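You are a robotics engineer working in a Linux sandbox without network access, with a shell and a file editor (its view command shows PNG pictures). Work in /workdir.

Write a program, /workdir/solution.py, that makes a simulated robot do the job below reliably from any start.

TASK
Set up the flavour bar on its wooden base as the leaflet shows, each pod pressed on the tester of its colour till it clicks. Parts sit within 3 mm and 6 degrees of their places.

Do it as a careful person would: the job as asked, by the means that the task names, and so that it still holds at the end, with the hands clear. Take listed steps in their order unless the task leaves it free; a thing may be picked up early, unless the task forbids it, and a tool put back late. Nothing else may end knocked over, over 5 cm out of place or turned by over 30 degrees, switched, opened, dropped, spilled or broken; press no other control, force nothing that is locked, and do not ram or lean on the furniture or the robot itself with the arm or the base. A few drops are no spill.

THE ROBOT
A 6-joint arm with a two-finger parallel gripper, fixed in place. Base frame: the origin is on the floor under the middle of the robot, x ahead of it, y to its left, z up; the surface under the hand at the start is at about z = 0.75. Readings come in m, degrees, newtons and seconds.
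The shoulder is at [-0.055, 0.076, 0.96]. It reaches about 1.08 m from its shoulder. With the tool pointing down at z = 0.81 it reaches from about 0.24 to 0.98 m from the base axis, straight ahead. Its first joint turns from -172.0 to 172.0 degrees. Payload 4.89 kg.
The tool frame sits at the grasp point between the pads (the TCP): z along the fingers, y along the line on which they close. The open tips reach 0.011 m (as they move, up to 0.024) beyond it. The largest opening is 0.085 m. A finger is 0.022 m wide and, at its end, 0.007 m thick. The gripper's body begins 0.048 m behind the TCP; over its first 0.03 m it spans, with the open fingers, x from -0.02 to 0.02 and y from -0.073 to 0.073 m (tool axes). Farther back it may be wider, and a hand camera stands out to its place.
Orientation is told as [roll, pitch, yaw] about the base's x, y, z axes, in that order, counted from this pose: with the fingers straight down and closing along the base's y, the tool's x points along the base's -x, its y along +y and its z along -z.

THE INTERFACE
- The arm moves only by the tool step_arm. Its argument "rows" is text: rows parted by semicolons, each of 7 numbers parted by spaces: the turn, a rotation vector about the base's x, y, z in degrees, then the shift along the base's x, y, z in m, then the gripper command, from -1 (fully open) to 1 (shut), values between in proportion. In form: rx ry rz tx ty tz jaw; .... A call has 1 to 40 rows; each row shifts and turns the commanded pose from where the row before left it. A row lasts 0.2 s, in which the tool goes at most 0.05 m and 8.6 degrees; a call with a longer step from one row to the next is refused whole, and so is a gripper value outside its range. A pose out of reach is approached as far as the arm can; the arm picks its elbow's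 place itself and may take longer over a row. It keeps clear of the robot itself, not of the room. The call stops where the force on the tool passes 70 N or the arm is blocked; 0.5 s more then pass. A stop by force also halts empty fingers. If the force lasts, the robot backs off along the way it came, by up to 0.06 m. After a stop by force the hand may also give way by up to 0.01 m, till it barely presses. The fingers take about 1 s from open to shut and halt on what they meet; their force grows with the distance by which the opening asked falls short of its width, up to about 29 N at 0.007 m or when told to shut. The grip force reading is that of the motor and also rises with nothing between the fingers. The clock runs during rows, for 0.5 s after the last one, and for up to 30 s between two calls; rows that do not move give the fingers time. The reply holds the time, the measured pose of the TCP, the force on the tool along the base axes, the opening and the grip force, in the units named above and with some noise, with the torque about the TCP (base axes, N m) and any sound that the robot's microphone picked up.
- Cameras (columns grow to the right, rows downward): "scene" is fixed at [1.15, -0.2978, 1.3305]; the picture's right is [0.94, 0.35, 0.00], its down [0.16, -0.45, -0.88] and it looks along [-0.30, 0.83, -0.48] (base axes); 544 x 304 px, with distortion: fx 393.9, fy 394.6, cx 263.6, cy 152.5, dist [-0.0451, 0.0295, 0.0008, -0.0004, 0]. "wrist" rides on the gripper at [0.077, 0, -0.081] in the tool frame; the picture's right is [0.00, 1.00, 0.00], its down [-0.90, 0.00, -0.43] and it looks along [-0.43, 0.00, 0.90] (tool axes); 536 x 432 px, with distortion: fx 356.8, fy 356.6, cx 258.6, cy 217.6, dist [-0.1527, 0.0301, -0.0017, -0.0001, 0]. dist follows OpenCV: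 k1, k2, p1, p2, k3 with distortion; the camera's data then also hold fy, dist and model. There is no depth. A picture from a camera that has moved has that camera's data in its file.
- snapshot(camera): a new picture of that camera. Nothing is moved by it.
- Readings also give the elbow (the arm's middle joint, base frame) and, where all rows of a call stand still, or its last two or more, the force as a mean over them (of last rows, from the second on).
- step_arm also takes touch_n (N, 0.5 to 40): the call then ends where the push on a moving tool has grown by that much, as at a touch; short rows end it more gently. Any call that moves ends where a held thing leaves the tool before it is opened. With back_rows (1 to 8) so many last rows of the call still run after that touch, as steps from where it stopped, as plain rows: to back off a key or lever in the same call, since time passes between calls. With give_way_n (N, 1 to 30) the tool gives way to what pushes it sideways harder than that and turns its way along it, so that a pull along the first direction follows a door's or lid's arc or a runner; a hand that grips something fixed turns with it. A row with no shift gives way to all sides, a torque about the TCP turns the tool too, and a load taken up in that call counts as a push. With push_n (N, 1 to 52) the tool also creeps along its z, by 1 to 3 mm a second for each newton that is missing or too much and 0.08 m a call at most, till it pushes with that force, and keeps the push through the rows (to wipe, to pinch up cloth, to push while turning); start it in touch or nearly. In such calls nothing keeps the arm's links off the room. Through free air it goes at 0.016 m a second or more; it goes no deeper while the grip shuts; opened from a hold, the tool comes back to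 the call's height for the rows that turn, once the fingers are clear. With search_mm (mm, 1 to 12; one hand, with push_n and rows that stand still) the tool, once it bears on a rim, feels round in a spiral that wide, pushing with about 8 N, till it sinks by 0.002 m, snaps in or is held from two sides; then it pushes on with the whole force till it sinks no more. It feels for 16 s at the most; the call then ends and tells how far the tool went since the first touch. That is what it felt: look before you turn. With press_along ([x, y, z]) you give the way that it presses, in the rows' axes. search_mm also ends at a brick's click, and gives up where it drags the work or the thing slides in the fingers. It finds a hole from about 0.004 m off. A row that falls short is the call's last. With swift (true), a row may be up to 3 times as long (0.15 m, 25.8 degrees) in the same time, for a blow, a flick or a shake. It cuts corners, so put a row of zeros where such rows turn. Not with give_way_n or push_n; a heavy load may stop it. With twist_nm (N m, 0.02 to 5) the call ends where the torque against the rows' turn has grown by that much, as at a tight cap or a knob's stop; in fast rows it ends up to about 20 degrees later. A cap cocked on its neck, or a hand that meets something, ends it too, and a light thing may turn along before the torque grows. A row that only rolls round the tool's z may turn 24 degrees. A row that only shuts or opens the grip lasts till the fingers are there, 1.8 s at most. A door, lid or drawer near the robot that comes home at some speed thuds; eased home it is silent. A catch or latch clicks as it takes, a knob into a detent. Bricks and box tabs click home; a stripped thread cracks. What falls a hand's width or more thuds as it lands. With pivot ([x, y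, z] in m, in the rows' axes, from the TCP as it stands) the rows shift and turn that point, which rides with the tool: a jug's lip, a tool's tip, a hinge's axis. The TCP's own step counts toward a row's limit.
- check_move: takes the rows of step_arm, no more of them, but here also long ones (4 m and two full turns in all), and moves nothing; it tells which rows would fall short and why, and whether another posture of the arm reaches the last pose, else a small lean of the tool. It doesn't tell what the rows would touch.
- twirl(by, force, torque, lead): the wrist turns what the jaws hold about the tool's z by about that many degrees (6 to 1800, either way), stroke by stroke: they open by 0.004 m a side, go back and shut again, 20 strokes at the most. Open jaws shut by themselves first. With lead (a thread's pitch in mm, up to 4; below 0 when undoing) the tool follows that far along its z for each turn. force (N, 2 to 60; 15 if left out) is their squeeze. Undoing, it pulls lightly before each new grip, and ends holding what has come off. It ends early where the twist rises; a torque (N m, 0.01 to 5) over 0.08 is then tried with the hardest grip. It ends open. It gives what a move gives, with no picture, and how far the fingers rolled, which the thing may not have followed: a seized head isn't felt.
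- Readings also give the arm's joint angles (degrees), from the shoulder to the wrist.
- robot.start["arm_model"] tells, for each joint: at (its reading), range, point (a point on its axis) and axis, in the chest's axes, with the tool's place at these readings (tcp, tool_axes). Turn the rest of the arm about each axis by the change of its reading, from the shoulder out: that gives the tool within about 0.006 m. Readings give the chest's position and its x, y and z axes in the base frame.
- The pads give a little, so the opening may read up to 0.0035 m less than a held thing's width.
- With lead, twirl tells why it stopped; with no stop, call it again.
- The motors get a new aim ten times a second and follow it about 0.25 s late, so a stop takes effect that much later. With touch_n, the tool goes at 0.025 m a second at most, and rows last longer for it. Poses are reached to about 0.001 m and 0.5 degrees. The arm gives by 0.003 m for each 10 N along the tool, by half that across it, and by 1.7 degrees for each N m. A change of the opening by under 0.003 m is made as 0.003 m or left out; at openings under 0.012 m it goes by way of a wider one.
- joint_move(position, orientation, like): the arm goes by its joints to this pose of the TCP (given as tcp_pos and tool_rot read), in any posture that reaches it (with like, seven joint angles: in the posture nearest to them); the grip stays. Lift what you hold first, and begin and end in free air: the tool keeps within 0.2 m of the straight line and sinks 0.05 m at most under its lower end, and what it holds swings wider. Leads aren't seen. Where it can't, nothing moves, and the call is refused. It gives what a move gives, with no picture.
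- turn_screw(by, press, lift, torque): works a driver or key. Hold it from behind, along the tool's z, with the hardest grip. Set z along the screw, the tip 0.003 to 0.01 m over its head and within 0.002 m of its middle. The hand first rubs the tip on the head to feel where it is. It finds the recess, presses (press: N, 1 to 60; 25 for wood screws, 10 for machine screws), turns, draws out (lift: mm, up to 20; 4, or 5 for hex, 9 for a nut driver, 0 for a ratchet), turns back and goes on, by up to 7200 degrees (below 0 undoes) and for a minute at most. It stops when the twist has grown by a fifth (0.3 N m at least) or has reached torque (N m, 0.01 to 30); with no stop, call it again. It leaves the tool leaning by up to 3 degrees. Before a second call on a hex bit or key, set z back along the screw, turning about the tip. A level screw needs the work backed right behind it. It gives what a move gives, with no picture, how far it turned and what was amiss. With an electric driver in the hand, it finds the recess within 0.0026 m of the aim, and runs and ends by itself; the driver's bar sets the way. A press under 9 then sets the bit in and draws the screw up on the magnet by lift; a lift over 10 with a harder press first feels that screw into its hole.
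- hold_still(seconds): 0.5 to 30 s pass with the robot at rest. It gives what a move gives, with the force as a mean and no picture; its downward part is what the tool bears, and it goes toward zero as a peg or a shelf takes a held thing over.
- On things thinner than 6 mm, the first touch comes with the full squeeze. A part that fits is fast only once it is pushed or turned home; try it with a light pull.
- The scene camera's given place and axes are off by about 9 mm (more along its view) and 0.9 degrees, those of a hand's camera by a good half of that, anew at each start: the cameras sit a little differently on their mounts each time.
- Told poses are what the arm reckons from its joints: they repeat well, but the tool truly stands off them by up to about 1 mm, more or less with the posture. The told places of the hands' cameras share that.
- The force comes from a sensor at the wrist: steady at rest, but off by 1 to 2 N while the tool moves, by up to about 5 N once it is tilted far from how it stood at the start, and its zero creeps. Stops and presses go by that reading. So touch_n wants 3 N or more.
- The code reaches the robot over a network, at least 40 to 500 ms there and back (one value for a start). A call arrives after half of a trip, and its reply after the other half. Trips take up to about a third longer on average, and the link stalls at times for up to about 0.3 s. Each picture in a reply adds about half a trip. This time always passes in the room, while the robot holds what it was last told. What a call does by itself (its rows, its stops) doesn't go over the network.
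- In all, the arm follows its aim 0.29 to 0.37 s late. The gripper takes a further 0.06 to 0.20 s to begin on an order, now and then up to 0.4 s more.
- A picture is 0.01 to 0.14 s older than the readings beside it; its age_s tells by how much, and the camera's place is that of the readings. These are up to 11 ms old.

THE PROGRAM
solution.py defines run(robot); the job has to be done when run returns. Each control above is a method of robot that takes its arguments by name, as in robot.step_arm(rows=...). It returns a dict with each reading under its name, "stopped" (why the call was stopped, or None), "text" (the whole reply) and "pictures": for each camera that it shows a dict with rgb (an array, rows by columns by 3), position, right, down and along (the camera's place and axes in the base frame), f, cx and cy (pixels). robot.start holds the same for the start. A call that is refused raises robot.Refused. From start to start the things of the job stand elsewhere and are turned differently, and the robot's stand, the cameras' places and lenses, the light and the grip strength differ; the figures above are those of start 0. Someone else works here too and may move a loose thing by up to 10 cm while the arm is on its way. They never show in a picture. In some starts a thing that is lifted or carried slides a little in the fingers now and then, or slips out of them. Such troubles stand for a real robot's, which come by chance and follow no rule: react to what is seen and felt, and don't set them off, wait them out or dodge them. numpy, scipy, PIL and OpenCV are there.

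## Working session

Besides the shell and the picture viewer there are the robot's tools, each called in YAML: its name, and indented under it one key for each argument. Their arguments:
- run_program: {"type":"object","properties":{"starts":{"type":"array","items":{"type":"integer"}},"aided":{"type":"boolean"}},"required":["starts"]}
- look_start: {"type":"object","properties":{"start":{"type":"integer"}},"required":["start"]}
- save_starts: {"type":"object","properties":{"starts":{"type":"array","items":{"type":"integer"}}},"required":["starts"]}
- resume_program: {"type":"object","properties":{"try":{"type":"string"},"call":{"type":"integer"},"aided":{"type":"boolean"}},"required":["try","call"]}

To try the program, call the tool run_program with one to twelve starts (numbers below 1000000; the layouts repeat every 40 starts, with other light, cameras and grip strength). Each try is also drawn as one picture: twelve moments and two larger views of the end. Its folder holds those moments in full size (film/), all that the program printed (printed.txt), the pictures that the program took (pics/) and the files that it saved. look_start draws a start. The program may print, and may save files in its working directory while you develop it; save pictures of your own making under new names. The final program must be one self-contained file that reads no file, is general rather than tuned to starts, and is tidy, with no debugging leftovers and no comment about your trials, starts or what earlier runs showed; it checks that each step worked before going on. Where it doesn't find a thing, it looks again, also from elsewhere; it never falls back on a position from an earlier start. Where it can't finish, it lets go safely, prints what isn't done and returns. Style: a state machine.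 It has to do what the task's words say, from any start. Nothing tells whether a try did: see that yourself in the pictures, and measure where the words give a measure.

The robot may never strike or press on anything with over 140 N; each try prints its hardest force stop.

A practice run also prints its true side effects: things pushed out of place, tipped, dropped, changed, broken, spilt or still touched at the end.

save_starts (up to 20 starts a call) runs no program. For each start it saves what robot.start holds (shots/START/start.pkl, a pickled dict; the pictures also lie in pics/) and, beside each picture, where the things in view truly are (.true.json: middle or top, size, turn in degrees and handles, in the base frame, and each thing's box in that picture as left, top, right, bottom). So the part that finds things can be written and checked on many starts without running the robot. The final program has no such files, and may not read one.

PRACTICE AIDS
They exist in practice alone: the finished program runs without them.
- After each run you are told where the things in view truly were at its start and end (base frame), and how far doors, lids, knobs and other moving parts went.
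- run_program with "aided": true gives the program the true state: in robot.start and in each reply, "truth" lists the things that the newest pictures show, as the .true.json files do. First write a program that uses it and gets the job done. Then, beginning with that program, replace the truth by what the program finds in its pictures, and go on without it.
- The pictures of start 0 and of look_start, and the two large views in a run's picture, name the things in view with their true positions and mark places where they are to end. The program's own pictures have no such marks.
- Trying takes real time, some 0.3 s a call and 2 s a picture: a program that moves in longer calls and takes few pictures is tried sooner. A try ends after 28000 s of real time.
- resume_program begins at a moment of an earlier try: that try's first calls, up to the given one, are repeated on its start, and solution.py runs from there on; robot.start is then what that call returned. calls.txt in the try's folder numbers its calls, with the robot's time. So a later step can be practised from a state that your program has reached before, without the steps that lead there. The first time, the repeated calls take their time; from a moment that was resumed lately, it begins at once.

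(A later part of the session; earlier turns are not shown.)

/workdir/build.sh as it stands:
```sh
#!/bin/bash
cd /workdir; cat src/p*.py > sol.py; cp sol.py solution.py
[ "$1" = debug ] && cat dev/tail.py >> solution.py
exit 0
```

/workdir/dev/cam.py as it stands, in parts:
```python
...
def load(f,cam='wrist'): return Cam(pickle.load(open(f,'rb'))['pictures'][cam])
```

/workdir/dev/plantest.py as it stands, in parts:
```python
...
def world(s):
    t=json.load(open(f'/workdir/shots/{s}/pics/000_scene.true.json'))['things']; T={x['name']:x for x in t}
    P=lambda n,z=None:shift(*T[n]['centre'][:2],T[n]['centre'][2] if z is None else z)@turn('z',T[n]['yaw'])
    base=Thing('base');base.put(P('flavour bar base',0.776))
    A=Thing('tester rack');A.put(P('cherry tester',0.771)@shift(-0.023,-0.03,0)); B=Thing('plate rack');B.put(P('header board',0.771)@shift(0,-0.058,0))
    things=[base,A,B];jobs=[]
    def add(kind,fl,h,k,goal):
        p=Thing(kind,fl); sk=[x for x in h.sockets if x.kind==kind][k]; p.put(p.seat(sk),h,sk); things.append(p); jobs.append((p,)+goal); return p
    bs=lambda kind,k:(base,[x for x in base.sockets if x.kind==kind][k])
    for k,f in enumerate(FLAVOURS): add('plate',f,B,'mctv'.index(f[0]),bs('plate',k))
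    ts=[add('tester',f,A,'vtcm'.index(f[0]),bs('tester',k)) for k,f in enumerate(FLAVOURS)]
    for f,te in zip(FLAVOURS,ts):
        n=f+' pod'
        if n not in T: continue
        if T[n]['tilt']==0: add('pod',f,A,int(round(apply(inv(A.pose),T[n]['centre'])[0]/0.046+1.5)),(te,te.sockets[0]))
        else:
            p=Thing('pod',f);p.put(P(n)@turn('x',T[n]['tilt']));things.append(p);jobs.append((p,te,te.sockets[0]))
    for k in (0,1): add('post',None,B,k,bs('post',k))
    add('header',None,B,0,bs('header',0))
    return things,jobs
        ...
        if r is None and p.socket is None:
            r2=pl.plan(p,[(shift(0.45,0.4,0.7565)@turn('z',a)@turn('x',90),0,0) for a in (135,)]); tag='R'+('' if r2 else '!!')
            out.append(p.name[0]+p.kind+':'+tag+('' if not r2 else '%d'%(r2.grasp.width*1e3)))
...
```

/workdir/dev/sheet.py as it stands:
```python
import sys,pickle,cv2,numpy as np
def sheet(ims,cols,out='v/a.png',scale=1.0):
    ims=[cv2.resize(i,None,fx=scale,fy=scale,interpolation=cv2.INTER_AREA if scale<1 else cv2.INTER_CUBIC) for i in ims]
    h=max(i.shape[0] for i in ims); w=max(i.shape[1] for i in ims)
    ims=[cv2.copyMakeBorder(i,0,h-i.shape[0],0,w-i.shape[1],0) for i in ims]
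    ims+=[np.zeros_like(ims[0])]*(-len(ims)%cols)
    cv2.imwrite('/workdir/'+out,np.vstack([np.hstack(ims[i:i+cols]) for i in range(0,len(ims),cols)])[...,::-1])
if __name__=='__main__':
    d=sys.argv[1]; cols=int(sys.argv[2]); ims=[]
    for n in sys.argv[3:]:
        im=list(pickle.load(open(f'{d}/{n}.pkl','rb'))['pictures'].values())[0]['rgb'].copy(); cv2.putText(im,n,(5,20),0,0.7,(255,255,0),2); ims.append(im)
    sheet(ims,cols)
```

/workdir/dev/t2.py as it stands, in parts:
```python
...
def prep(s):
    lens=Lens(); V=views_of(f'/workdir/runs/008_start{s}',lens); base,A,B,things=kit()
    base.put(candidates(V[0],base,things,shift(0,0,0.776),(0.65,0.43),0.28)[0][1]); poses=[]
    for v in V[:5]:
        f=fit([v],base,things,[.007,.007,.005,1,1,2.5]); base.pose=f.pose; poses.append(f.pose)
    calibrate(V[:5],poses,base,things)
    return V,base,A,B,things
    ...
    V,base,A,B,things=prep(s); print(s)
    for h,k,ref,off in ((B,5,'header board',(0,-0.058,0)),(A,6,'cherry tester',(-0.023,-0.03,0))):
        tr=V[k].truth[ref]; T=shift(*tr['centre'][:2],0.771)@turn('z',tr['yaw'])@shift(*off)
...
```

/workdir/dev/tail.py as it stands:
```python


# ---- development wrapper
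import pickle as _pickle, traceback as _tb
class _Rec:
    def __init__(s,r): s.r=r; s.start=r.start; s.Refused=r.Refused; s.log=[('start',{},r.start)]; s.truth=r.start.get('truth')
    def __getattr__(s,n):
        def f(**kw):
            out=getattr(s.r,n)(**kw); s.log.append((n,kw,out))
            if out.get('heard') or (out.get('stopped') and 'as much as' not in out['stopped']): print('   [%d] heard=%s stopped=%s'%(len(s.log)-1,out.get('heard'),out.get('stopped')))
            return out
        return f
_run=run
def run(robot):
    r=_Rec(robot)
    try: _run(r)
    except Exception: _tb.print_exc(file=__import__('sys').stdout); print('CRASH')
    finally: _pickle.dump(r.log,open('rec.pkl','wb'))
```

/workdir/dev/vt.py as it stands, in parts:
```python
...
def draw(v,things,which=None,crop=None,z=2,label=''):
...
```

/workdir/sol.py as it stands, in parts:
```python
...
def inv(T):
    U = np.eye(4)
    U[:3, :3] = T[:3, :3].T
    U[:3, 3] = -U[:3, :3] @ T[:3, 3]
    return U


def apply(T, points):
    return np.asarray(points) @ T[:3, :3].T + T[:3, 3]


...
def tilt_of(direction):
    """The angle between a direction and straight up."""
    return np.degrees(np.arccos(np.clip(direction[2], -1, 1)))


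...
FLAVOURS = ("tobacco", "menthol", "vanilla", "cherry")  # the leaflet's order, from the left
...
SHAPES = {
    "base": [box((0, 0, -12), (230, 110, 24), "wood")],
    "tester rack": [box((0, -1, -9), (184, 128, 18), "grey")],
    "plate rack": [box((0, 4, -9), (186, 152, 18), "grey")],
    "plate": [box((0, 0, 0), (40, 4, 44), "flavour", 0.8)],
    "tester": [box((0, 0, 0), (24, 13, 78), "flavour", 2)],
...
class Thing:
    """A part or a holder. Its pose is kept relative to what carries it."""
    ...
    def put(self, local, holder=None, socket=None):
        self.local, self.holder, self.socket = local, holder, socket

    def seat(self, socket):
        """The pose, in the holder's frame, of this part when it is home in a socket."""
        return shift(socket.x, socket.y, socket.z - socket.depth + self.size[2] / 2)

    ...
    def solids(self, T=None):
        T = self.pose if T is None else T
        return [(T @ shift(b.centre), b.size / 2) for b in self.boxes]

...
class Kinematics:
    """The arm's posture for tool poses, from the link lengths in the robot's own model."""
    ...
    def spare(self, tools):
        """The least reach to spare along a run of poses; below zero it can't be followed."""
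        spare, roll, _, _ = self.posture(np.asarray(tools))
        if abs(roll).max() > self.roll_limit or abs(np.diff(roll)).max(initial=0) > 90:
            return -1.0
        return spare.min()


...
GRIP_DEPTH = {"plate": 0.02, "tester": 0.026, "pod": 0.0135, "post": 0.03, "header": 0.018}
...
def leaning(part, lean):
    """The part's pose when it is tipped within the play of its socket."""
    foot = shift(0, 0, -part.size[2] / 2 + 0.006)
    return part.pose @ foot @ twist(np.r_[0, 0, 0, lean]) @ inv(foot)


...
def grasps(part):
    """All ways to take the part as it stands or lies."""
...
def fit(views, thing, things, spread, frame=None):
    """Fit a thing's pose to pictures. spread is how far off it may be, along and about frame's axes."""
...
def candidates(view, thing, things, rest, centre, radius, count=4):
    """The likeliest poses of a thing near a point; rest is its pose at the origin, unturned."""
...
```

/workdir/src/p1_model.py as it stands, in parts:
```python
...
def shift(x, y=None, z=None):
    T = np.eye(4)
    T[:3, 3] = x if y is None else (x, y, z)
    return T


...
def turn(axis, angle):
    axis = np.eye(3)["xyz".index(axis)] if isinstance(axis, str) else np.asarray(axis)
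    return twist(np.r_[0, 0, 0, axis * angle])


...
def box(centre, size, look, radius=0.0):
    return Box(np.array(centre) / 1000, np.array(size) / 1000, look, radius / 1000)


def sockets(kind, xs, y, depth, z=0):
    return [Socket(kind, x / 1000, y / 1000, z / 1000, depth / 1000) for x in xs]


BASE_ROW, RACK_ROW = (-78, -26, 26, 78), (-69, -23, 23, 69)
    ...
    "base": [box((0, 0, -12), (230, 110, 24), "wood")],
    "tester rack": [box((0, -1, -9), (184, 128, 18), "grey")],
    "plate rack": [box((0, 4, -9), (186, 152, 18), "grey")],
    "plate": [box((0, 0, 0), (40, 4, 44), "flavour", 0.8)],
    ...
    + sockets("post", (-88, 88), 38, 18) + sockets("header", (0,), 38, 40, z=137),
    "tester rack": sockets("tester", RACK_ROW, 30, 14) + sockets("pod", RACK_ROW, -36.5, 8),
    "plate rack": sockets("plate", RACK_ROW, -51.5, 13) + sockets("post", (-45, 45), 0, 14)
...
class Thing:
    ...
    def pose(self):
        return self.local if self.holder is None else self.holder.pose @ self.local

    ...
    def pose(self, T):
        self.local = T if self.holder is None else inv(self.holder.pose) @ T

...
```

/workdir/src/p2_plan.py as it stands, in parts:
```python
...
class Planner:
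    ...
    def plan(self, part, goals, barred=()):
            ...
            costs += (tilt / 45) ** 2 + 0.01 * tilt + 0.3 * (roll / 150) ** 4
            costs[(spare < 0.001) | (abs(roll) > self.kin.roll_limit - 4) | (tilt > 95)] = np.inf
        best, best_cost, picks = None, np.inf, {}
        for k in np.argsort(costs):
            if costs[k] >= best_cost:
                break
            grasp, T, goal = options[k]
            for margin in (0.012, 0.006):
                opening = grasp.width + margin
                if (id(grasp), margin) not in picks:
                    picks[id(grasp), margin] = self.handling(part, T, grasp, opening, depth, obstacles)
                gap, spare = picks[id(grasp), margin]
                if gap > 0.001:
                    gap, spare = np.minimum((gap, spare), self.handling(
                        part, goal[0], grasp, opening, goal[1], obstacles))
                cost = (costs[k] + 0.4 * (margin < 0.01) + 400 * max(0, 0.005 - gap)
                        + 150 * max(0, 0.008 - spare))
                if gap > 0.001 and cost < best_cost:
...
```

```bash
cd /workdir && export OMP_NUM_THREADS=1 && python3 - <<'EOF'
s=open('src/p1_model.py').read()
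s=s.replace('box((0, -1, -9), (184, 128, 18), "grey")','box((0, -1.5, -9), (190, 130, 18), "grey")').replace('box((0, 4, -9), (186, 152, 18), "grey")','box((0, 4.5, -9), (190, 152, 18), "grey")')
s=s.replace('sockets("tester", RACK_ROW, 30, 14) + sockets("pod", RACK_ROW, -36.5, 8)','sockets("tester", RACK_ROW, 30, 14.5) + sockets("pod", RACK_ROW, -37, 8)')
open('src/p1_model.py','w').write(s)
s=open('src/p2_plan.py').read()
s=s.replace("opening = grasp.width + margin\n","opening = max(grasp.width + margin, 0.0125)\n")
open('src/p2_plan.py','w').write(s)
s=open('dev/plantest.py').read()
s=s.replace("[(shift(0.45,0.4,0.7565)@turn('z',a)@turn('x',90),0,0) for a in (135,)]","[(things[1].pose@shift(0,-0.005,0.0065)@turn('z',a)@turn('x',90),0,0) for a in range(0,360,90)]")
open('dev/plantest.py','w').write(s)
EOF
./build.sh; (python3 dev/plantest.py $(seq 0 19) > /tmp/pa.txt 2>&1 &  python3 dev/plantest.py $(seq 20 39) > /tmp/pb.txt 2>&1; wait); cat /tmp/pa.txt /tmp/pb.txt | sed 's/ l0//g' | cut -c1-330
```

```text
0 5s tplate:t10/10 g5/10 s53/229 | mplate:t10/10 g5/10 s80/177 | cplate:t0/0 g5/11 s46/9 NOPATH | tpod:t19/70 g4/2 s104/97 | mpod:R35 | vpod:t0/0 g2/2 s112/58 | cpod:R24 | ppost:t10/10 g30/24 s28/139 | ppost:t29/29 g33/14 s6/111 | hheader:t25/25 l4 g4/5 s4/230
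1 5s tplate:t10/10 g5/10 s103/84 | mplate:t10/10 g5/10 s150/136 | vplate:t10/10 g5/10 s10/263 | cplate:t10/10 g5/10 s68/210 | tpod:R35 | mpod:t0/0 g2/2 s224/174 | vpod:t0/0 g2/2 s223/225 | cpod:R35 | ppost:t10/10 g35/29 s31/268 | hheader:t4/4 g27/40 s9/130
2 5s tplate:t10/10 g5/10 s146/60 | mplate:t10/10 g5/10 s170/110 | vplate:t10/10 g5/10 s84/264 | cplate:t10/10 g5/10 s123/245 | tpod:R35 | mpod:t0/0 g2/2 s149/159 | vpod:t0/0 g2/2 s136/208 | cpod:R!!
3 6s tplate:t10/10 g5/10 s102/14 | mplate:t10/10 g5/10 s146/30 | vplate:t10/10 g5/10 s12/65 | cplate:t10/10 g5/10 s68/69 | tpod:t45/45 g2/2 s225/236 | mpod:R35 | vpod:t0/0 g2/2 s161/81 | cpod:R35 | ppost:t10/10 g35/24 s32/160 | hheader:t10/10 g19/40 s12/73
4 6s tplate:t10/10 g5/10 s130/253 | mplate:t10/10 g5/10 s172/203 NOPATH | vplate:t10/10 g5/10 s43/49 NOPATH | cplate:t0/0 g4/11 s120/40 NOPATH | tpod:R35 | mpod:R35 | vpod:t0/0 g2/2 s218/97 | cpod:R35
5 4s tplate:t10/10 g5/10 s154/238 | mplate:t10/10 g5/10 s191/273 | vplate:t10/10 g5/10 s73/126 NOPATH | cplate:t10/10 g5/10 s123/78 NOPATH | tpod:t19/70 g3/2 s249/105 | mpod:t0/0 g2/2 s218/223 | vpod:t0/0 g2/2 s210/176 | cpod:R35
6 5s tplate:t10/10 g5/10 s86/28 flip | vplate:t10/10 g5/10 s29/131 | cplate:t10/10 g5/10 s65/183 | ttester:t10/10 g11/15 s38/18 | tpod:R24 | mpod:t0/0 g2/2 s111/17 | vpod:R35 | cpod:R35 | ppost:t19/19 g33/15 s37/35 | ppost:t10/10 g35/29 s32/115 | hheader:t15/14 l4 g24/40 s8/89 flip
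7 4s tplate:t10/10 g5/10 s103/206 | mplate:t10/10 g5/10 s135/160 NOPATH | vplate:t10/10 g5/10 s30/16 NOPATH | cplate:t0/0 g4/11 s94/6 NOPATH | tpod:t0/0 g2/2 s173/161 | mpod:R!! | vpod:t20/70 g1/2 s78/128 | cpod:t0/0 g2/2 s141/20 | ppost:t10/10 g35/24 s41/24 | hheader:t10/10 g27/40 s8/133
8 5s tplate:t10/10 g5/10 s76/114 | mplate:t10/10 g5/10 s96/107 | vplate:t10/10 g5/10 s23/67 | cplate:t10/10 g5/10 s57/48 | tpod:t0/0 g2/2 s118/57 | mpod:t0/0 g2/2 s111/48 | vpod:R35 | cpod:R!! | ppost:t10/10 g35/29 s24/12 | hheader:t25/25 l4 g14/30 s6/8
9 4s tplate:t10/10 g5/10 s129/248 | mplate:t10/10 g5/10 s171/258 | vplate:t10/10 g5/10 s42/99 | cplate:t10/10 g5/10 s96/48 NOPATH | tpod:R35 | mpod:t0/0 g2/2 s217/193 | vpod:t19/70 g4/2 s205/135 | cpod:t34/45 g2/2 s215/93
10 5s tplate:t10/10 g5/10 s61/166 | mplate:t10/10 g5/10 s106/186 | vplate:t1/0 l2 g6/11 s7/217 | cplate:t10/10 g5/10 s28/228 | tpod:t0/0 g2/2 s172/136 | mpod:R24 | vpod:t0/0 g2/2 s173/163 | cpod:R35 | ppost:t10/10 g31/29 s40/127 | ppost:t19/19 g34/32 s30/212 | hheader:t19/19 g25/25 s10/57
11 4s tplate:t10/10 g5/10 s198/195 | mplate:t10/10 g5/10 s237/243 | vplate:t10/10 g5/10 s112/164 NOPATH | cplate:t10/10 g5/10 s165/115 NOPATH | tpod:t45/45 g2/2 s189/195 | mpod:R35 | vpod:t0/0 g2/2 s259/212 | cpod:t0/0 g2/2 s248/163
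12 4s tplate:t10/10 g5/10 s221/92 | mplate:t10/10 g5/10 s255/142 | vplate:t10/10 g5/10 s142/261 | cplate:t10/10 g5/10 s191/211 | tpod:t42/45 g2/2 s219/93 | mpod:R24 | vpod:t0/0 g2/2 s247/238 | cpod:t29/70 g3/2 s76/185
13 6s tplate:t10/10 g5/10 s122/168 | mplate:t10/10 g5/10 s147/133 | vplate:t10/10 g5/10 s59/19 | tpod:t0/0 g2/2 s168/146 | mpod:t45/45 g4/2 s140/232 | vpod:R35 | cpod:R!! | hheader:t4/4 g27/40 s13/107
14 6s tplate:t10/10 g5/10 s86/47 | mplate:t10/10 g5/10 s126/94 | cplate:t10/10 g5/10 s55/278 | tpod:R24 | mpod:t0/0 g2/2 s173/113 | vpod:R24 | cpod:R35 | ppost:t10/10 g35/29 s20/198 | hheader:t14/14 g26/40 s7/18
15 5s tplate:t10/10 g5/10 s63/209 | mplate:t10/10 g5/10 s90/163 NOPATH | cplate:t0/0 g5/11 s56/10 NOPATH | tpod:t0/0 g2/2 s123/165 | mpod:t19/70 g4/1 s171/182 | vpod:R35 | cpod:R35 | ppost:t10/10 g31/24 s38/190 | ppost:t10/10 g35/24 s6/28 | hheader:t20/19 l4 g23/15 s7/219
16 6s tplate:t10/10 g5/10 s221/229 | mplate:t10/10 g5/10 s254/258 | vplate:t10/10 g5/10 s142/196 | cplate:t10/10 g5/10 s191/158 | tpod:R35 | mpod:R24 | vpod:t0/0 g2/2 s246/244 | cpod:R35
17 3s tplate:t10/10 g5/10 s236/130 | mplate:t10/10 g5/10 s264/180 | vplate:t10/10 g5/10 s165/223 NOPATH | cplate:t10/10 g5/10 s209/174 NOPATH | tpod:t0/0 g2/2 s255/184 | mpod:R35 | vpod:t0/0 g2/2 s226/269 | cpod:t29/70 g1/2 s11/256
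18 6s tplate:t10/10 g5/10 s109/232 | mplate:t10/10 g5/10 s144/187 | vplate:t10/10 g5/10 s32/45 NOPATH | cplate:t0/0 g4/11 s101/36 NOPATH | tpod:R35 | mpod:R24 | vpod:t0/0 g2/2 s161/97 | cpod:R35 | ppost:t10/10 g35/24 s45/55 | hheader:t4/4 g27/40 s8/139
19 4s tplate:t0/0 g3/11 s66/18 | mplate:t10/10 g5/10 s126/27 | cplate:t10/10 g5/10 s55/238 | tpod:R!! | mpod:R35 | vpod:t0/0 g2/2 s169/119 | cpod:t0/0 g2/2 s162/170 | ppost:t10/10 g35/17 s42/39 | ppost:t10/10 g35/29 s19/165 | hheader:t10/10 l2 g26/40 s7/6
20 4s tplate:t10/10 g5/10 s109/265 | mplate:t10/10 g5/10 s144/242 | vplate:t10/10 g5/10 s32/85 NOPATH | cplate:t10/10 g5/10 s81/34 NOPATH | tpod:t19/70 g4/2 s196/244 | mpod:t0/0 g2/2 s168/180 | vpod:t20/70 g1/2 s72/142 | cpod:R24 | ppost:t10/10 g35/24 s45/61 | hheader:t4/4 g27/40 s8/164
21 8s tplate:t10/10 g5/10 s45/6 flip | vplate:t1/0 l2 g6/11 s4/12 | cplate:t10/10 g5/10 s19/15 | tpod:R35 | mpod:R35 | vpod:t0/0 g2/2 s119/37 | cpod:R24 | ppost:t10/10 g30/24 s22/89 | ppost:t19/20 g34/28 s25/158 | hheader:t30/30 l4 g21/15 s6/6
22 5s tplate:t10/10 g5/10 s122/270 | mplate:t10/10 g5/10 s154/219 | vplate:t10/10 g5/10 s48/60 NOPATH | cplate:t10/10 g5/10 s94/8 NOPATH | tpod:R35 | mpod:t0/0 g2/2 s223/154 | vpod:t0/0 g2/2 s218/103 | cpod:R35 | hheader:t4/4 g27/40 s15/124
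23 5s tplate:t10/10 g5/10 s108/262 | mplate:t10/10 g5/10 s143/244 | vplate:t10/10 g5/10 s31/85 | cplate:t10/10 g5/10 s79/33 NOPATH | tpod:R35 | mpod:R35 | vpod:t0/0 g2/2 s161/123 | cpod:R35 | ppost:t10/10 g35/24 s44/36 | hheader:t10/10 g27/40 s12/162
24 7s tplate:t10/10 g5/10 s173/142 | mplate:t10/10 g5/10 s217/189 | vplate:t10/10 g5/10 s80/225 | cplate:t10/10 g5/10 s137/179 | tpod:R24 | mpod:t0/0 g2/2 s272/207 | vpod:R35 | cpod:R24
25 5s tplate:t10/10 g5/10 s42/11 flip | mplate:t0/0 g1/11 s61/5 | vplate:t4/0 l4 g6/11 s4/72 | cplate:t10/10 g5/10 s12/159 | ttester:t10/10 g11/15 s49/11 | tpod:R!! | mpod:t0/0 g2/2 s123/10 | vpod:t0/0 g2/2 s119/59 | cpod:R24 | ppost:t19/19 g33/15 s16/37 | ppost:t19/19 g34/28 s18/131 | hheader:t35/35 l4 g8/17 s2/172 flip
26 5s tplate:t10/10 g5/10 s175/227 | mplate:t10/10 g5/10 s206/277 | vplate:t10/10 g5/10 s101/130 NOPATH | cplate:t10/10 g5/10 s147/80 NOPATH | tpod:t45/45 g1/2 s115/236 | mpod:R!! | vpod:t0/0 g2/2 s199/177 | cpod:t46/45 g4/2 s207/165
27 4s tplate:t0/0 g2/11 s71/31 | mplate:t10/10 g5/10 s113/39 | vplate:t10/10 g5/10 s21/183 | cplate:t10/10 g5/10 s62/228 | tpod:R35 | mpod:t16/70 g3/2 s74/169 | vpod:t0/0 g2/2 s111/138 | cpod:t19/70 g4/2 s46/25 | ppost:t10/10 g35/24 s28/208 | hheader:t15/14 l2 g25/38 s8/13
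28 5s tplate:t10/10 g5/10 s146/270 | mplate:t10/10 g5/10 s170/247 | vplate:t10/10 g5/10 s84/114 | cplate:t10/10 g5/10 s123/69 NOPATH | tpod:R24 | mpod:t0/0 g2/2 s149/167 | vpod:t0/0 g2/2 s136/127 | cpod:t0/0 g2/2 s121/85
29 5s tplate:t10/10 g5/10 s63/192 | mplate:t10/10 g5/10 s96/157 | tpod:t45/45 g3/2 s161/264 | vpod:R35 | cpod:R!! | ppost:t10/10 g31/24 s40/219 | ppost:t19/19 g34/28 s42/108 | hheader:t20/19 l2 g24/15 s7/221
30 6s tplate:t10/10 g5/10 s154/257 | mplate:t10/10 g5/10 s183/267 | vplate:t10/10 g5/10 s84/154 | cplate:t10/10 g5/10 s128/114 | tpod:R24 | mpod:t0/0 g2/2 s217/242 | vpod:R35 | cpod:R35
31 5s tplate:t10/10 g5/10 s42/16 | mplate:t10/10 g5/10 s80/65 | vplate:t4/0 l4 g6/11 s4/174 | cplate:t10/10 g5/10 s12/258 | tpod:R35 | mpod:t0/0 g2/2 s122/88 | vpod:t0/0 g2/2 s119/134 | cpod:R35 | ppost:t10/10 g31/29 s20/23 | ppost:t19/19 g34/32 s17/201 | hheader:t25/25 l4 g9/15 s8/216 flip
32 6s tplate:t10/10 g5/10 s83/87 | mplate:t10/10 g5/10 s111/124 | vplate:t10/10 g5/10 s16/226 | cplate:t10/10 g5/10 s58/255 | tpod:R!! | mpod:t0/0 g2/2 s111/119 | vpod:R35 | cpod:R!! | ppost:t10/10 g35/29 s24/177 | hheader:t15/15 l2 g25/33 s8/14
33 5s tplate:t10/10 g5/10 s82/47 flip | vplate:t10/10 g5/10 s16/149 | cplate:t10/10 g5/10 s58/200 | ttester:t10/10 g11/15 s38/29 | tpod:R24 | mpod:t20/70 g2/2 s216/68 | vpod:t0/0 g2/2 s102/77 | cpod:R!! | ppost:t19/19 g33/15 s42/36 | ppost:t10/10 g35/29 s24/125 | hheader:t15/14 l4 g6/40 s8/87 flip
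34 4s tplate:t10/10 g5/10 s138/10 | mplate:t10/10 g5/10 s157/61 | vplate:t10/10 g5/10 s83/218 | cplate:t10/10 g5/10 s118/269 | tpod:R35 | mpod:t0/0 g2/2 s149/107 | vpod:t0/0 g2/2 s136/158 | cpod:R!!
35 5s tplate:t10/10 g5/10 s85/270 | mplate:t10/10 g5/10 s133/249 | cplate:t10/10 g5/10 s48/79 | tpod:R35 | mpod:R35 | vpod:t0/0 g2/2 s223/174 | cpod:t54/35 g2/4 s165/211 | ppost:t10/10 g35/24 s12/149 | hheader:t14/14 g26/40 s10/245
36 4s tplate:t10/10 g5/10 s63/12 | mplate:t10/10 g5/10 s96/64 | cplate:t10/10 g5/10 s36/275 | tpod:t0/0 g2/2 s123/55 | mpod:R35 | vpod:t0/0 g2/2 s112/156 | cpod:R35 | ppost:t10/10 g31/29 s39/33 | ppost:t19/19 g34/32 s42/205 | hheader:t10/10 l4 g25/14 s3/1
37 4s tplate:t10/10 g5/10 s109/20 | mplate:t10/10 g5/10 s144/71 | vplate:t10/10 g5/10 s32/227 | cplate:t10/10 g5/10 s80/278 | tpod:t0/0 g2/2 s172/67 | mpod:R!! | vpod:t0/0 g2/2 s161/168 | cpod:R24 | ppost:t10/10 g35/29 s45/210 | hheader:t4/4 g27/40 s8/84
38 5s tplate:t10/10 g5/10 s62/203 | mplate:t10/10 g5/10 s106/151 | vplate:t1/0 l2 g6/11 s7/35 NOPATH | cplate:t10/10 g5/10 s28/47 flip NOPATH | ctester:t10/10 g35/15 s100/34 | tpod:t19/70 g4/2 s141/79 | mpod:t0/0 g2/2 s174/84 | vpod:R35 | cpod:R35 | ppost:t10/10 g31/24 s40/117 | ppost:t19/19 g33/15 s5/46 | hheader:t19/19 g16/25 
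39 7s tplate:t10/10 g5/10 s82/80 | mplate:t10/10 g5/10 s110/86 | vplate:t10/10 g5/10 s15/80 | cplate:t10/10 g5/10 s57/72 | tpod:R24 | mpod:t0/0 g2/2 s111/37 | vpod:R35 | cpod:R!! | ppost:t10/10 g31/29 s57/29 | ppost:t10/10 g35/29 s23/25 | header:FAIL
```

```bash
cd /workdir/dev && export OMP_NUM_THREADS=1 && cat > t4.py <<'EOF'
from plantest import *
from sheet import sheet
ims=[]
for s in (2,7,8,13,19,25,26,29,32,33,34,37,39,0,1):
    things,jobs=world(s); A=things[1]; im=np.full((300,400,3),255,np.uint8)
    col={'tobacco':(120,70,30),'menthol':(0,160,60),'vanilla':(220,190,0),'cherry':(220,0,30),'black':(0,0,0),'wood':(200,140,60),'grey':(130,130,140)}
    for t in things:
        if t.kind in('base','tester rack','pod'):
            for (T,h),b in zip(t.solids(),t.boxes):
                P=apply(inv(A.pose)@T,np.array(list(itertools.product((-1,1),repeat=3)))*h)
                cv2.polylines(im,[cv2.convexHull(np.rint((np.c_[P[:,0],-P[:,1]]*1200+(200,150))*16).astype(np.int32))],True,col[b.look],1,cv2.LINE_AA,4)
    cv2.putText(im,str(s),(190,150),0,0.7,(0,0,255),2); ims.append(im)
sheet(ims,4)
EOF
python3 t4.py
```

```text
(no output)
```

View /workdir/v/a.png

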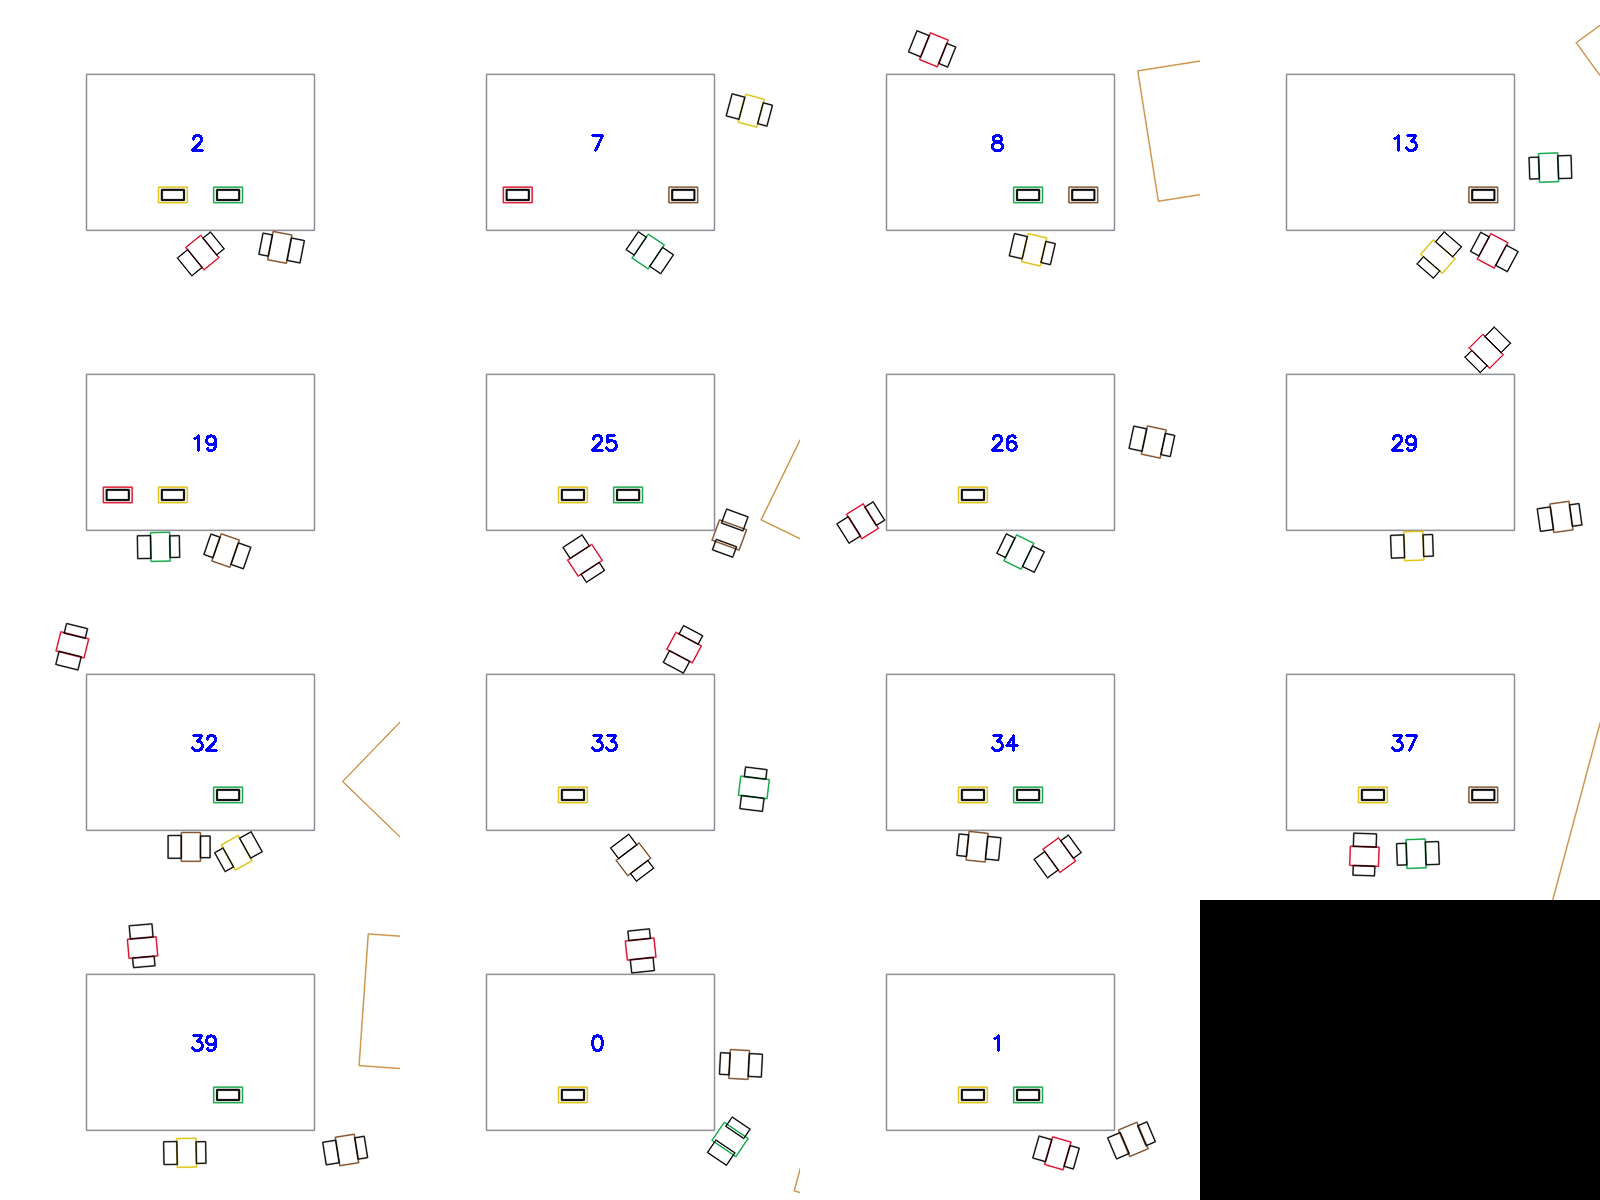

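```bash
cd /workdir/dev && export OMP_NUM_THREADS=1 && cat > t5.py <<'EOF'
from plantest import *
for s in (39,36,21,19,8,25):
    things,jobs=world(s); kin=Kinematics(pickle.load(open(f'/workdir/shots/{s}/start.pkl','rb'))); p,h,sk=jobs[-1]
    print(s,np.round(h.pose[:3,3],3),np.round(np.degrees(np.arctan2(h.pose[1,0],h.pose[0,0]))))
    for depth in (0.018,0.03):
      GRIP_DEPTH['header']=depth
      for pl_lean in (0,2,4,6):
        best=(-9,)
        for g in grasps(p):
            if abs(g.local[0,3])>0.062: continue
            T=leaning(p,g.lean); a=kin.spare([T@g.local,shift(0,0,0.028+depth-0.018)@T@g.local])
            for flip in (0,180):
              for sg in (1,-1):
                G=h.pose@p.seat(sk)@turn('z',flip)@shift(0,0,0.01)@turn('x',sg*pl_lean)@shift(0,0,-0.01)
                b=kin.spare([shift(0,0,0.055)@G@g.local])
                best=max(best,(round(min(a,b),4),round(a,4),round(b,4),round(g.local[0,3],3),round(tilt_of(-g.local[:3,2])),abs(g.lean).max(),flip))
        print('   ',depth,pl_lean,*best)
    if s==36: break
EOF
python3 t5.py
```

```text
39 [0.731 0.551 0.776] -49.0
    0.018 0 0.0005 0.005 0.0005 0.055 65 4.0 0
    0.018 2 0.005 0.005 0.005 0.055 65 4.0 0
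    0.018 4 0.0093 0.0121 0.0093 0.055 60 4.0 0
    0.018 6 0.0146 0.0185 0.0146 0.056 50 4.0 0
    0.03 0 0.0022 0.0025 0.0022 0.055 65 4.0 0
    0.03 2 0.0057 0.01 0.0057 0.055 60 4.0 0
    0.03 4 0.0103 0.0147 0.0103 0.056 55 4.0 0
    0.03 6 0.0158 0.0177 0.0158 0.057 45 4.0 0
36 [0.663 0.478 0.776] -140.0
    0.018 0 0.0326 0.0326 0.2271 -0.053 45 4.0 180
    0.018 2 0.0326 0.0326 0.2274 -0.053 45 4.0 180
    0.018 4 0.0326 0.0326 0.2278 -0.053 45 4.0 180
    0.018 6 0.0326 0.0326 0.2282 -0.053 45 4.0 180
    0.03 0 0.0318 0.0318 0.224 -0.053 45 4.0 180
    0.03 2 0.0318 0.0318 0.2243 -0.053 45 4.0 180
    0.03 4 0.0318 0.0318 0.2246 -0.053 45 4.0 180
    0.03 6 0.0318 0.0318 0.2249 -0.053 45 4.0 180
```

```bash
cd /workdir/dev && export OMP_NUM_THREADS=1 && cat > t6.py <<'EOF'
from t2 import *
np.set_printoptions(suppress=True,linewidth=200,precision=2)
ims=[]
for s in (8,10,12,21,25,27):
    V,base,A,B,things=prep(s); print(s)
    tr=V[6].truth['cherry tester']; A.put(shift(*tr['centre'][:2],0.771)@turn('z',tr['yaw'])@shift(-0.023,-0.03,0)); A.pose=fit([V[6]],A,things,[.003,.003,.001,.2,.2,1.5]).pose
    T0=pickle.load(open(f'/workdir/runs/008_start{s}/rec.pkl','rb'))[0][2]['truth']; T0={x['name']:x for x in T0}
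    lying=[f for f in FLAVOURS if f+' pod' in T0 and T0[f+' pod']['tilt']>30]
    for k,f in enumerate(lying):
        p=Thing('pod',f); things.append(p); tr=T0[f+' pod']; t0=time.time()
        c=candidates(V[6],p,things,shift(0,0,0.758)@turn('x',90),A.pose[:2,3],0.17); t1=time.time()-t0
        row=[]
        for sc,T in c:
            p.put(T); r=fit([V[6]],p,things,[.003,.003,.002,4,4,8],shift(T[:3,3])); row.append('%.2f/%.2f d%.0f'%(sc,r.score,1e3*np.linalg.norm(T[:2,3]-tr['centre'][:2])))
        print('  ',f,' | '.join(row),'%.1fs'%t1)
        p.put(c[0][1]); p.pose=T=fit([V[6]],p,things,[.003,.003,.002,4,4,8],shift(c[0][1][:3,3])).pose
        res=[]
        for flip in (0,180):
            p.put(T@shift(0,0,-0.0015)@turn('y',flip)@shift(0,0,0.0015)); r=fit([V[6],V[7+k]],p,things,[.002,.002,.002,4,4,5],shift(T[:3,3])); res.append(r)
        r=max(res,key=lambda r:r.score); p.pose=r.pose
        print('      ',['%.2f'%r.score for r in res],(r.pose[:3,3]-tr['centre'])*1e3,'tilt %.0f vs %s'%(tilt_of(r.pose[:3,2]),tr['tilt']),'roll %.0f'%(90-tilt_of(r.pose[:3,0])),'dir %.0f vs %s'%(np.degrees(np.arctan2(r.pose[1,2],r.pose[0,2])),tr['yaw']))
        ims.append(draw(V[7+k],things,[p],crop=(300,300),z=3,label=f'{s} {f}'))
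sheet(ims,5)
EOF
python3 t6.py
```

```text
8
   vanilla 1.23/0.74 d1 | 0.41/0.39 d151 | 0.40/0.00 d131 | 0.38/0.34 d150 0.1s
       ['0.75', '0.37'] [-0.25  0.35 -0.06] tilt 90 vs 90 roll 1 dir 122 vs -148.0
   cherry 1.16/0.57 d0 | 0.41/0.39 d186 | 0.40/0.00 d158 | 0.38/0.34 d149 0.1s
       ['0.67', '0.80'] [ 0.47  0.77 -0.43] tilt 90 vs 90 roll -0 dir 112 vs -157.0
10
   menthol 1.31/0.56 d0 | 0.42/0.22 d27 | 0.41/0.33 d104 | 0.40/0.27 d133 0.1s
       ['0.64', '0.48'] [-0.34  1.09  0.77] tilt 91 vs 90 roll 1 dir 51 vs 140.0
   cherry 1.33/0.85 d1 | 0.41/0.33 d134 | 0.40/0.27 d134 | 0.38/0.28 d29 0.1s
       ['0.81', '0.63'] [0.01 0.87 0.64] tilt 89 vs 90 roll -0 dir -64 vs 26.0
12
   tobacco 1.30/0.83 d2 | 0.44/0.22 d27 | 0.43/0.44 d85 | 0.41/0.24 d69 0.1s
       ['0.75', '0.56'] [-0.97 -0.12 -1.48] tilt 89 vs 88 roll -3 dir 117 vs -153.0
   menthol 1.37/0.66 d1 | 0.42/0.00 d29 | 0.40/0.16 d209 | 0.37/0.36 d31 0.1s
       ['0.73', '0.58'] [-0.4   0.14 -0.13] tilt 92 vs 90 roll 0 dir 104 vs -165.0
   cherry 0.90/0.62 d2 | 0.39/0.53 d223 | 0.38/0.24 d27 | 0.37/0.19 d210 0.1s
       ['0.59', '0.82'] [-0.25  0.38 -0.73] tilt 98 vs 100 roll 1 dir 107 vs -164.0
21
   tobacco 1.24/0.64 d1 | 0.44/0.29 d71 | 0.43/0.23 d167 | 0.41/0.30 d150 0.1s
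       ['0.71', '0.42'] [-0.59  0.12  0.26] tilt 94 vs 90 roll 0 dir -45 vs 45.0
   menthol 1.26/0.87 d0 | 0.44/0.29 d162 | 0.37/0.54 d111 | 0.37/0.37 d37 0.1s
       ['0.76', '0.58'] [ 0.24 -0.42  0.76] tilt 86 vs 90 roll -2 dir 150 vs -120.0
   cherry 1.26/0.69 d1 | 0.44/0.29 d29 | 0.37/0.37 d185 | 0.37/0.54 d214 0.1s
       ['0.66', '0.49'] [0.2  0.28 1.18] tilt 90 vs 90 roll 0 dir 13 vs 103.0
25
   tobacco 1.31/0.79 d1 | 0.42/0.32 d19 | 0.39/0.40 d36 | 0.38/0.22 d114 0.1s
       ['0.82', '0.54'] [ 0.88  0.21 -0.9 ] tilt 84 vs 80 roll 1 dir 25 vs 115.0
   cherry 1.27/0.82 d1 | 0.39/0.43 d121 | 0.39/0.31 d169 | 0.38/0.41 d152 0.1s
       ['0.83', '0.42'] [ 0.67 -0.47  0.62] tilt 90 vs 90 roll -0 dir 79 vs 168.0
27
   tobacco 1.42/0.79 d2 | 0.46/0.30 d226 | 0.41/0.47 d22 | 0.40/0.22 d31 0.1s
       ['0.87', '0.56'] [ 0.68  0.62 -0.22] tilt 93 vs 90 roll 0 dir 38 vs 128.0
   menthol 1.31/0.93 d3 | 0.46/0.34 d83 | 0.41/0.30 d260 | 0.40/0.36 d95 0.1s
       ['0.93', '0.55'] [ 0.45 -0.02 -1.02] tilt 87 vs 87 roll -1 dir 42 vs 132.0
   cherry 1.16/0.82 d1 | 0.46/0.34 d234 | 0.40/0.36 d206 | 0.39/0.44 d213 0.1s
       ['0.74', '0.63'] [0.57 0.43 0.38] tilt 89 vs 90 roll 6 dir -93 vs -3.0
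```

View /workdir/v/a.png

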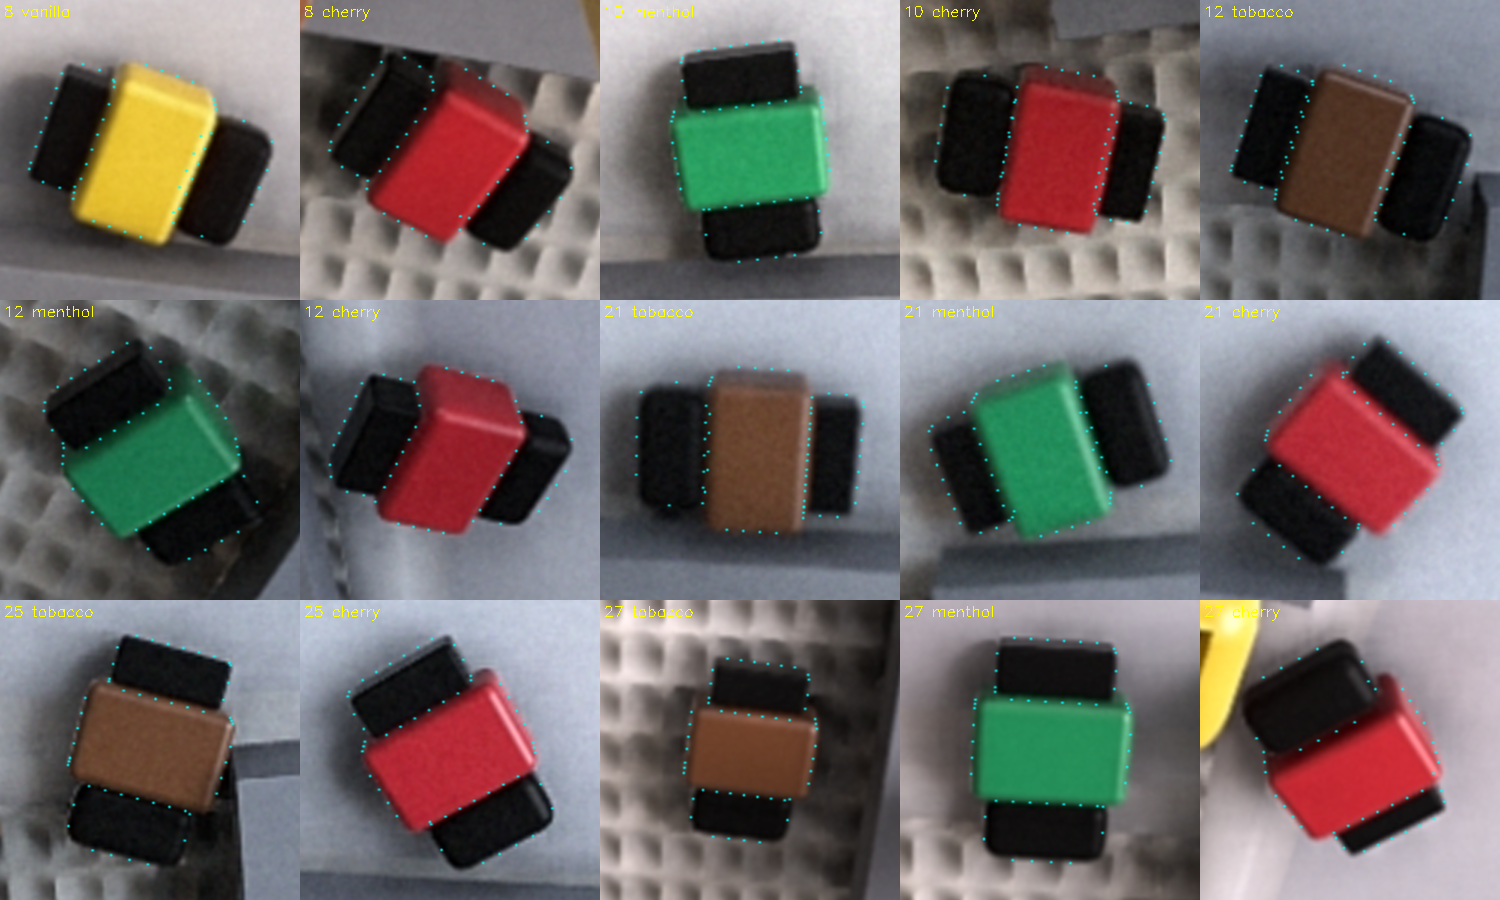

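```bash
cd /workdir/dev && export OMP_NUM_THREADS=1 && cat > t7.py <<'EOF'
from t2 import *
import sol
from scipy.optimize import minimize
np.set_printoptions(suppress=True,linewidth=200,precision=2)
data=[]
for s in (8,10,12,21,25,27):
    V,base,A,B,things=prep(s)
    tr=V[6].truth['cherry tester']; A.put(shift(*tr['centre'][:2],0.771)@turn('z',tr['yaw'])@shift(-0.023,-0.03,0)); A.pose=fit([V[6]],A,things,[.003,.003,.001,.2,.2,1.5]).pose
    T0=pickle.load(open(f'/workdir/runs/008_start{s}/rec.pkl','rb'))[0][2]['truth']; T0={x['name']:x for x in T0}
    lying=[f for f in FLAVOURS if f+' pod' in T0 and T0[f+' pod']['tilt']>30]
    for k,f in enumerate(lying):
        p=Thing('pod',f); things.append(p); tr=T0[f+' pod']
        p.put(shift(tr['centre'])@turn('z',tr['yaw'])@turn('x',tr['tilt'])); p.pose=fit([V[6],V[7+k]],p,things,[.001,.001,.001,2,2,2],shift(p.pose[:3,3])).pose
        data.append((p,things,[V[6],V[7+k]]))
def model(q):
    bw,bt,b0,b1,br,mw,mt,m1,mr,pw,pt,p0=q
    return [box((0,0,(b0+b1)/2),(bw,bt,b1-b0),'flavour',br),box((0,0,(b1+m1)/2),(mw,mt,m1-b1),'black',mr),box((0,0,(p0+b0)/2),(pw,pt,b0-p0),'black',0.3)]
def score(q):
    sol.SHAPES['pod']=model(q); out=[]
    for p,things,vs in data:
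        p.boxes=Thing('pod',p.flavour).boxes; out.append(fit(vs,p,things,[.0004,.0004,.0004,.7,.7,.7]).score)
    return np.mean(out)
q=np.array([24,13,-9.5,6.5,2,19,9,17.5,2.5,18,8,-17.5]); best=score(q); print(best)
names='bw bt b0 b1 br mw mt m1 mr pw pt p0'.split()
for it in range(2):
  for i in range(len(q)):
    sc=[score(q+np.eye(len(q))[i]*d) for d in (-1,-0.5,0,0.5,1)]; print(names[i],q[i],np.array(sc)*100)
    if names[i]!='bw' and max(sc)>sc[2]+0.003: q[i]+=(np.argmax(sc)-2)*0.5
print(q)
EOF
python3 t7.py | tail -14
```

```text
p0 -17.5 [71.1  76.62 79.43 77.78 71.87]
bw 24.0 [77.86 78.84 79.43 78.66 75.68]
bt 13.0 [77.74 78.94 79.43 79.42 78.87]
b0 -9.5 [69.7  76.69 79.43 78.43 73.9 ]
b1 6.0 [72.26 75.54 79.43 78.05 74.75]
br 2.0 [78.2  79.52 79.43 78.2  74.96]
mw 19.5 [77.65 79.01 79.43 78.82 77.55]
mt 8.0 [79.08 79.69 79.43 79.43 78.97]
m1 17.5 [75.29 79.08 79.43 75.75 72.27]
mr 2.0 [77.24 78.29 79.43 78.37 78.37]
pw 18.0 [78.4  79.3  79.43 78.84 77.56]
pt 7.0 [78.77 79.   79.43 79.08 78.91]
p0 -17.5 [71.1  76.62 79.43 77.78 71.87]
[ 24.   13.   -9.5   6.    2.   19.5   8.   17.5   2.   18.    7.  -17.5]
```

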